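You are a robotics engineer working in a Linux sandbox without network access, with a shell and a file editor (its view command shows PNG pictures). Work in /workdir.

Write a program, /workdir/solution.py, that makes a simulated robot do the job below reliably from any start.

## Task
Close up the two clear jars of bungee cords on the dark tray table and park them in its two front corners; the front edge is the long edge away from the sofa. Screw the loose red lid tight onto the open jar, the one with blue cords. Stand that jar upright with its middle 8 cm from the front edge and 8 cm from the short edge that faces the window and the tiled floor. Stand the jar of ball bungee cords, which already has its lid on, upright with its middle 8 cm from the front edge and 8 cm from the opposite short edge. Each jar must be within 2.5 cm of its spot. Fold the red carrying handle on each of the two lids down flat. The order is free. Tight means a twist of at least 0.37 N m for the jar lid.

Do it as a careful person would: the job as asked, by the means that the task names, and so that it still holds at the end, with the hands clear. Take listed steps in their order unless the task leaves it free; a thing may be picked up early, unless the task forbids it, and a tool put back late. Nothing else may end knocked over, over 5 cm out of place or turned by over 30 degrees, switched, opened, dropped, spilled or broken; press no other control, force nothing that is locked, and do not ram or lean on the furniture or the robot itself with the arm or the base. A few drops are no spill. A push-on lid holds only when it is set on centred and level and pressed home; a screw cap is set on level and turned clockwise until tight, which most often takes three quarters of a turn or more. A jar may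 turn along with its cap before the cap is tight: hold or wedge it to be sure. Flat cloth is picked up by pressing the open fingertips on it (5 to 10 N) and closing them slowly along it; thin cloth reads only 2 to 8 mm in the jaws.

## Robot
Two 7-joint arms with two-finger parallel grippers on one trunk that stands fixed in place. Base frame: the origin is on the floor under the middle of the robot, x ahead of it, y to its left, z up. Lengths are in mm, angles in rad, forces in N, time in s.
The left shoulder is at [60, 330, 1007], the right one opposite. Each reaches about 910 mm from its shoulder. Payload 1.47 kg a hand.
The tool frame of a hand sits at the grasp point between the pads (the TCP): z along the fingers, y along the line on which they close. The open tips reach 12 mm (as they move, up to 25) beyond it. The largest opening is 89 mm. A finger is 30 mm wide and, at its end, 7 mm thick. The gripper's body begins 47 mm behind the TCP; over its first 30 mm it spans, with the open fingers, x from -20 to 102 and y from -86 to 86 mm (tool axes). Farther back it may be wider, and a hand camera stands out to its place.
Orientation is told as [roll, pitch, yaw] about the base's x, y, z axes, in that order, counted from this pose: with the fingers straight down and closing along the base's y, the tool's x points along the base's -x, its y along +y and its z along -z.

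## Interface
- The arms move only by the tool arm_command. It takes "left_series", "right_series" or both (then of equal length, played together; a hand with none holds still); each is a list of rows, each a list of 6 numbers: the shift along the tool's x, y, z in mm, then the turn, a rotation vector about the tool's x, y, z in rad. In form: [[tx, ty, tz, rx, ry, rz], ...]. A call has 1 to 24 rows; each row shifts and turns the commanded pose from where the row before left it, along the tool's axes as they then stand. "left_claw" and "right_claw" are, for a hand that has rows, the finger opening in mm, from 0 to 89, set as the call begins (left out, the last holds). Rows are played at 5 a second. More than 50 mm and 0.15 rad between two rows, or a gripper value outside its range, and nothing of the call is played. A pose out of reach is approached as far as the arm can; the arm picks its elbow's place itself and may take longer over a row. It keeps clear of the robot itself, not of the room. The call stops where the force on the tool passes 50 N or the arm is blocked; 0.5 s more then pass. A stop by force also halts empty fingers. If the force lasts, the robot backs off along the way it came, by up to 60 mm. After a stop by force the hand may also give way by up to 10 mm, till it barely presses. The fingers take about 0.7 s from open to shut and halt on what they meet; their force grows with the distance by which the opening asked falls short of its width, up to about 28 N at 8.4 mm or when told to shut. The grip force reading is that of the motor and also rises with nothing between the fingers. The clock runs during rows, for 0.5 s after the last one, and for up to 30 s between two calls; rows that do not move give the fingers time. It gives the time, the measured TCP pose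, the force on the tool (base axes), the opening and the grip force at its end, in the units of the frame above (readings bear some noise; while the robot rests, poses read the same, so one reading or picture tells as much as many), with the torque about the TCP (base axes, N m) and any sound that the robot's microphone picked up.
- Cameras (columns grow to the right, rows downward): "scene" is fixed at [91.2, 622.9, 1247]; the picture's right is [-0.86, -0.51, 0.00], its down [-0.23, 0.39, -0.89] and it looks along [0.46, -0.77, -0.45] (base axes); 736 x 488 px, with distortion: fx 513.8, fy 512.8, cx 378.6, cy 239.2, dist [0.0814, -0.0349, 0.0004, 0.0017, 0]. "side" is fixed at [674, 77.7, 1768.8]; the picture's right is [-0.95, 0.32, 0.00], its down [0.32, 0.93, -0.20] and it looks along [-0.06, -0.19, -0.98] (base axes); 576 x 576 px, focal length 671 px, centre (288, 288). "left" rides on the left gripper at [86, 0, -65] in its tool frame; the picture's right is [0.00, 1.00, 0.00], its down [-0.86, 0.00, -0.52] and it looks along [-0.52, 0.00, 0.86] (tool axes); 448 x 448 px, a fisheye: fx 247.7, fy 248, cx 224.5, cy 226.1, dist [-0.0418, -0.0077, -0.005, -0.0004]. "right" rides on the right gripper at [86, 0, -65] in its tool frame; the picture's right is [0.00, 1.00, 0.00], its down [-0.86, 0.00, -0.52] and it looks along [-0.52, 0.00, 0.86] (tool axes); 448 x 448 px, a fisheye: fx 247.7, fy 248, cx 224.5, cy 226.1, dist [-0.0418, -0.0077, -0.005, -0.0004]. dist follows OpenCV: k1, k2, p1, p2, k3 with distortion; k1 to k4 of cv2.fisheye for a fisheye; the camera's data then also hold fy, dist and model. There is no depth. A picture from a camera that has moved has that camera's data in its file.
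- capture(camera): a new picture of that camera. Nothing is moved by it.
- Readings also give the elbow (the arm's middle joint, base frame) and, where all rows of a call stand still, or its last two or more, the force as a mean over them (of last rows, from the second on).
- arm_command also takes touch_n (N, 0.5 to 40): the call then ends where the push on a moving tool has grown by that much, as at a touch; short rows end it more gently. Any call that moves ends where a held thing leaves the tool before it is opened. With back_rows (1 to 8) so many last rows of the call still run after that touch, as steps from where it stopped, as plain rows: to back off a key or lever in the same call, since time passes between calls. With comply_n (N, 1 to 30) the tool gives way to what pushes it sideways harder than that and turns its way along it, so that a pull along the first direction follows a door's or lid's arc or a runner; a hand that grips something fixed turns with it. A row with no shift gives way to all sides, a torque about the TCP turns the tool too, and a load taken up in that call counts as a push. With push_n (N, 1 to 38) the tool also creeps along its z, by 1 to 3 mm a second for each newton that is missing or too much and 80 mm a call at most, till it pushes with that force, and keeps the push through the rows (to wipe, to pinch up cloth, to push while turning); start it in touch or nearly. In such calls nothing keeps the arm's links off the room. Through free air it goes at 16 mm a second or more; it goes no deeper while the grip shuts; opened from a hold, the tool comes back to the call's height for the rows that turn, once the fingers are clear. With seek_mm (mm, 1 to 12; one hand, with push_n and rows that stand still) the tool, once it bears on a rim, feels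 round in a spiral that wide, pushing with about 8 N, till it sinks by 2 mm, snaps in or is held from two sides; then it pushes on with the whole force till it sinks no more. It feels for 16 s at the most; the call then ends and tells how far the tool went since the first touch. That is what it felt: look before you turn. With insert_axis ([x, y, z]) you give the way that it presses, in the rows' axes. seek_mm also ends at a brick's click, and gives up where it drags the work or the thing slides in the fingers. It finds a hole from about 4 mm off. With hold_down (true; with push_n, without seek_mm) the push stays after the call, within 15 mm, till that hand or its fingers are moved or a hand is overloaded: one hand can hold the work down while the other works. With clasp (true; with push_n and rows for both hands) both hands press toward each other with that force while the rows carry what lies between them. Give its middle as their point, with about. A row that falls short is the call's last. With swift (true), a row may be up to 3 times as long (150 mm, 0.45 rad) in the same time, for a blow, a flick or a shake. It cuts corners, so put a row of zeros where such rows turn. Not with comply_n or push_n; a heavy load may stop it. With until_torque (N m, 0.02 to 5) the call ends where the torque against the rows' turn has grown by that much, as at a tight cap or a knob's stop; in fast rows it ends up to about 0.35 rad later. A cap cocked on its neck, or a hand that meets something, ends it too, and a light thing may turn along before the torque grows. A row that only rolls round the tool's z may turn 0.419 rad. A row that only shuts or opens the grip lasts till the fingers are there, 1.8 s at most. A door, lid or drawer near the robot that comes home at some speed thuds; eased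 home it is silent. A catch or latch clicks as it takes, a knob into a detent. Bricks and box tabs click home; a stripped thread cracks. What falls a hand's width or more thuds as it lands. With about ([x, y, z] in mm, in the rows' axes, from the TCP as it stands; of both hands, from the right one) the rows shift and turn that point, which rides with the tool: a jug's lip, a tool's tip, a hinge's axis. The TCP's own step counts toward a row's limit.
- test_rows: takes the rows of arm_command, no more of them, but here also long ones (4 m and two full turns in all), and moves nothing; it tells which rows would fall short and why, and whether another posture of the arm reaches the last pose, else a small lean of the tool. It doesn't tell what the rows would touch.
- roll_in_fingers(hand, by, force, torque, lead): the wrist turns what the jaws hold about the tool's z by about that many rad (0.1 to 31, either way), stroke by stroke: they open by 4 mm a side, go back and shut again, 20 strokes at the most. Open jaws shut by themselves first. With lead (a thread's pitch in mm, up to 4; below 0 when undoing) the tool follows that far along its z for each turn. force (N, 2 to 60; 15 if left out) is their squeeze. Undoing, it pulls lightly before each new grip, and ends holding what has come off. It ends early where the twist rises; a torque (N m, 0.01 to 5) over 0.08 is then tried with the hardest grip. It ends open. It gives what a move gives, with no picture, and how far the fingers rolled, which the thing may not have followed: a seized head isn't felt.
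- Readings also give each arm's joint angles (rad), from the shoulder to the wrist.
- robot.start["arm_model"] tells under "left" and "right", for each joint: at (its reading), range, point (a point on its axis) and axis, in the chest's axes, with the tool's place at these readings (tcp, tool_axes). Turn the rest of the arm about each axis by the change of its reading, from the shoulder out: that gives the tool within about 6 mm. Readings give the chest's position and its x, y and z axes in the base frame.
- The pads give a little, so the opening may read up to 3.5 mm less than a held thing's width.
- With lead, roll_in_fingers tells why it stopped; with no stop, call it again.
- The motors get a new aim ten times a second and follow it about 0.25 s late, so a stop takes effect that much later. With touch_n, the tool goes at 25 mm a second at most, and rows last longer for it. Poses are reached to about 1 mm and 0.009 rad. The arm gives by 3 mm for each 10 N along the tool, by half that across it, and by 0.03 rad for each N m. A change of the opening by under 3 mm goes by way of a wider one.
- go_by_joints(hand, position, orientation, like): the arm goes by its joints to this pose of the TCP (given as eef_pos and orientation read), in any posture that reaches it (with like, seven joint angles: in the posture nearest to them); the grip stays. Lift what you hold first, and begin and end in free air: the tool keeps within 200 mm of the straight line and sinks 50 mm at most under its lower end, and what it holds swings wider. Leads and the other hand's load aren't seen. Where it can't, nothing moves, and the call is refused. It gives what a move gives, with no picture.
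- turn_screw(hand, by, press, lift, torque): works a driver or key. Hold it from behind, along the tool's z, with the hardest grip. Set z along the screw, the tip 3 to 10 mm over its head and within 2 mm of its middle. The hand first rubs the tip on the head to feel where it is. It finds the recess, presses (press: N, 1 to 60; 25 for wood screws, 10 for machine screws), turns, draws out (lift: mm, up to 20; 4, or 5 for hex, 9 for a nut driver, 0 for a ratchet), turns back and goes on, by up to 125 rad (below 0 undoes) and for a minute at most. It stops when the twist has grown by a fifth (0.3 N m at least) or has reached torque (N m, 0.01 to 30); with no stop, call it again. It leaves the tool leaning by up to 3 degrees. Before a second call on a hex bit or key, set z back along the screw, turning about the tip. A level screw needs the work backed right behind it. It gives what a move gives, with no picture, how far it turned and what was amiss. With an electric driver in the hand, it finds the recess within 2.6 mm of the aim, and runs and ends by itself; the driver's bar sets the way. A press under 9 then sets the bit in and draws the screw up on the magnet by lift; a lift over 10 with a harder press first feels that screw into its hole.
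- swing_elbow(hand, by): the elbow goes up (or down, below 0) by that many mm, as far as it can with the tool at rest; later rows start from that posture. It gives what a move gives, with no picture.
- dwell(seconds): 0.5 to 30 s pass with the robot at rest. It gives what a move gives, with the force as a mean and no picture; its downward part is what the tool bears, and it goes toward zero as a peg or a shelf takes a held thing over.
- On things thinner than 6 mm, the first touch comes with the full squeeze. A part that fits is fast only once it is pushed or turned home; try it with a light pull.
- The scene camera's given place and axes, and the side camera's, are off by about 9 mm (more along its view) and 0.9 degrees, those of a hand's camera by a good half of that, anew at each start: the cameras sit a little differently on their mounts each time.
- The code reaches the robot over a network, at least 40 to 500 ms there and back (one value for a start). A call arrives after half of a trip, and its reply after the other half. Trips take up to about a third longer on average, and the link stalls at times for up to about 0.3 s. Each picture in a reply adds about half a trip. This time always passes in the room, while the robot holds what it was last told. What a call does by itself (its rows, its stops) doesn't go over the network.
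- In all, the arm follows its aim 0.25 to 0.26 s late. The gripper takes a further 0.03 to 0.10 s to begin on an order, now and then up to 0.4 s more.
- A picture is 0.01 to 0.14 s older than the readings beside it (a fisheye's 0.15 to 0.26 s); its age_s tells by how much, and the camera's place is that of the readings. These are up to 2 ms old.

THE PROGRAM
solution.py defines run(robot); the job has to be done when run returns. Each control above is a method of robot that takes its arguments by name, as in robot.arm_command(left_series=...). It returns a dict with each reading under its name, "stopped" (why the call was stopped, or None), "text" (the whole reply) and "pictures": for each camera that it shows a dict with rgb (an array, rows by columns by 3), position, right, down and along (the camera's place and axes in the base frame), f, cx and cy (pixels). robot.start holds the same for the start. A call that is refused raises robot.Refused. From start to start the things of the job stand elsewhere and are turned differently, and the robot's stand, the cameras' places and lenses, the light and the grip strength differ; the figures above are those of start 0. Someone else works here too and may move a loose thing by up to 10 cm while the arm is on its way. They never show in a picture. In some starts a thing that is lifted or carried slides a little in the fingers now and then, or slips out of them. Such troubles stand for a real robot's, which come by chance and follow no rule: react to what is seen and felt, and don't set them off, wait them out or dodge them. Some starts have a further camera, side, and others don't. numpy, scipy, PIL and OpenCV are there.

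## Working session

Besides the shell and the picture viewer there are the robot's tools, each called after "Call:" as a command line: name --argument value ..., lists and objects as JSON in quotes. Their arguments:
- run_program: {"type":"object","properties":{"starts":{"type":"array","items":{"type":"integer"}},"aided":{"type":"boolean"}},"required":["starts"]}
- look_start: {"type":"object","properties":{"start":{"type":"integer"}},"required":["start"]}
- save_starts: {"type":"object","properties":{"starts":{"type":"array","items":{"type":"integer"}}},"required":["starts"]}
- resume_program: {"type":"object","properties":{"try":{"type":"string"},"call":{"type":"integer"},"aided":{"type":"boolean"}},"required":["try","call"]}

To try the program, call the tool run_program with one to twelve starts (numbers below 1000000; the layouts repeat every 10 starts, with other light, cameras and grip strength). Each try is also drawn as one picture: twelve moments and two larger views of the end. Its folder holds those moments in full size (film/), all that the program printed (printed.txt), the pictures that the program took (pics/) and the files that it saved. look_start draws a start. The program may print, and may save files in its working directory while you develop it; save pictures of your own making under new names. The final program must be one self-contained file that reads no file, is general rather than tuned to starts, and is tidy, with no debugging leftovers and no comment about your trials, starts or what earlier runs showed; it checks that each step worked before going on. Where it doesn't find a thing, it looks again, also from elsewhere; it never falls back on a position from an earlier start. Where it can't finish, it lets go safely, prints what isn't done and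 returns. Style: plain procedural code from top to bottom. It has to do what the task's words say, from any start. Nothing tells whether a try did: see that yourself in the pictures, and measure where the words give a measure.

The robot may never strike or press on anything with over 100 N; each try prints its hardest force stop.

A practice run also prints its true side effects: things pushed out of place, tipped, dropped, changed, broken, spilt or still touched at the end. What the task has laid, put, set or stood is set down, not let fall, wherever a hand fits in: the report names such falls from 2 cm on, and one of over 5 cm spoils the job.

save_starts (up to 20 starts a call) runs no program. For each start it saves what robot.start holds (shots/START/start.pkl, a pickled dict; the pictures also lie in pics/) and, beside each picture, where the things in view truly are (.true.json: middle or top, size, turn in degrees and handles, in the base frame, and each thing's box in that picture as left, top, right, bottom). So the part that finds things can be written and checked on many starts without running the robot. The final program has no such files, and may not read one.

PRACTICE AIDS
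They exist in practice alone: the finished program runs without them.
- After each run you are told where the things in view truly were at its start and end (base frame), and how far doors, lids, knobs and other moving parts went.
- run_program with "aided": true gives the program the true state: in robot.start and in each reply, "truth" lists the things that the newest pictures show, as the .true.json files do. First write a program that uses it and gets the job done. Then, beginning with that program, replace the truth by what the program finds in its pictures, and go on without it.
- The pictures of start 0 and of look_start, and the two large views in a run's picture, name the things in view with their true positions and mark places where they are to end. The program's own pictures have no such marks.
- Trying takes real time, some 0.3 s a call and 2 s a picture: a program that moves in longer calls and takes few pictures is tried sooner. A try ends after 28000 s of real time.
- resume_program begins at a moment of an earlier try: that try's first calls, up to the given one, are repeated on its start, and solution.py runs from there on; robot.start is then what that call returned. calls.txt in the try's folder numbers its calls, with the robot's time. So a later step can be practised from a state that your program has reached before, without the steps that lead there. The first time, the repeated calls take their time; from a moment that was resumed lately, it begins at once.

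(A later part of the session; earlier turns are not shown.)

View /workdir/runs/027_start50/film.png

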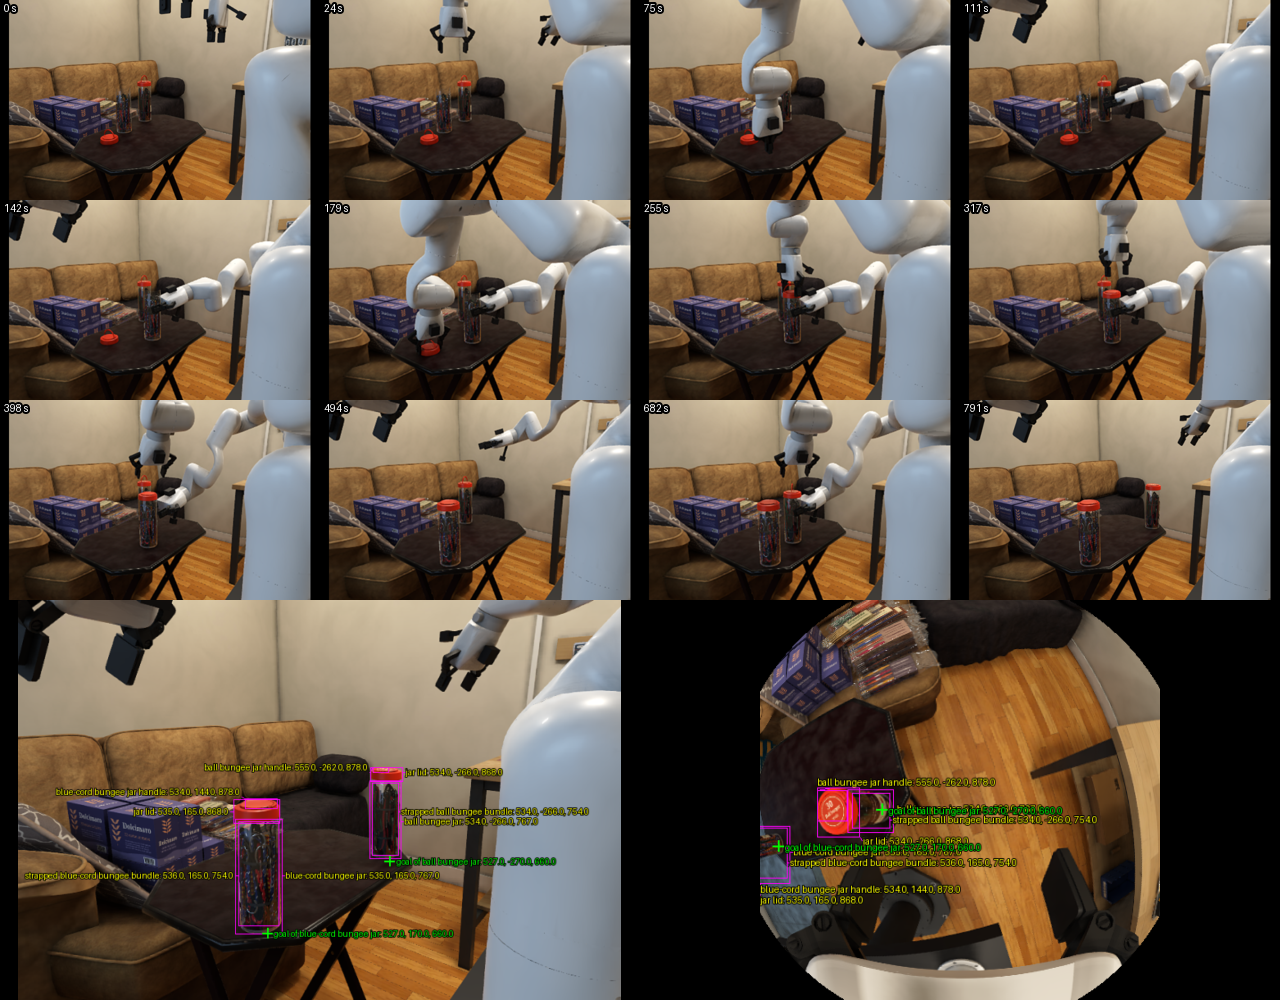

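View /workdir/runs/027_start59/film.png

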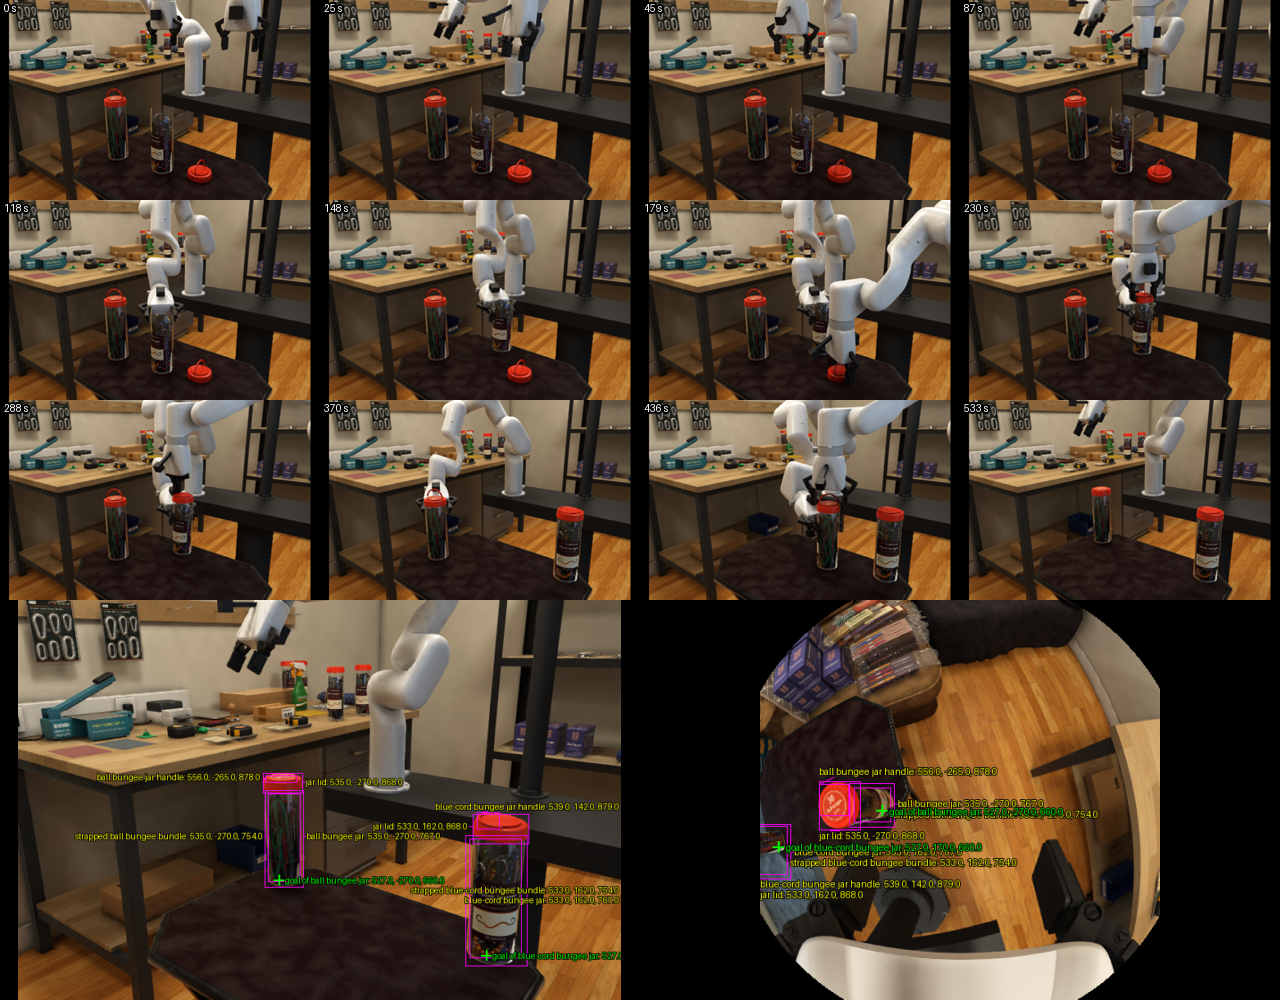

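```bash
cd /workdir; cmp solution.py runs/027_start59/solution.py && echo "same as tested"; python3 /tmp/tidy.py
```

```text
same as tested
lines 1377 long [] trail []
4+ newlines []
section gaps [3, 3, 3, 3, 3, 3, 3, 3]
unused top {'run'}
[]
```

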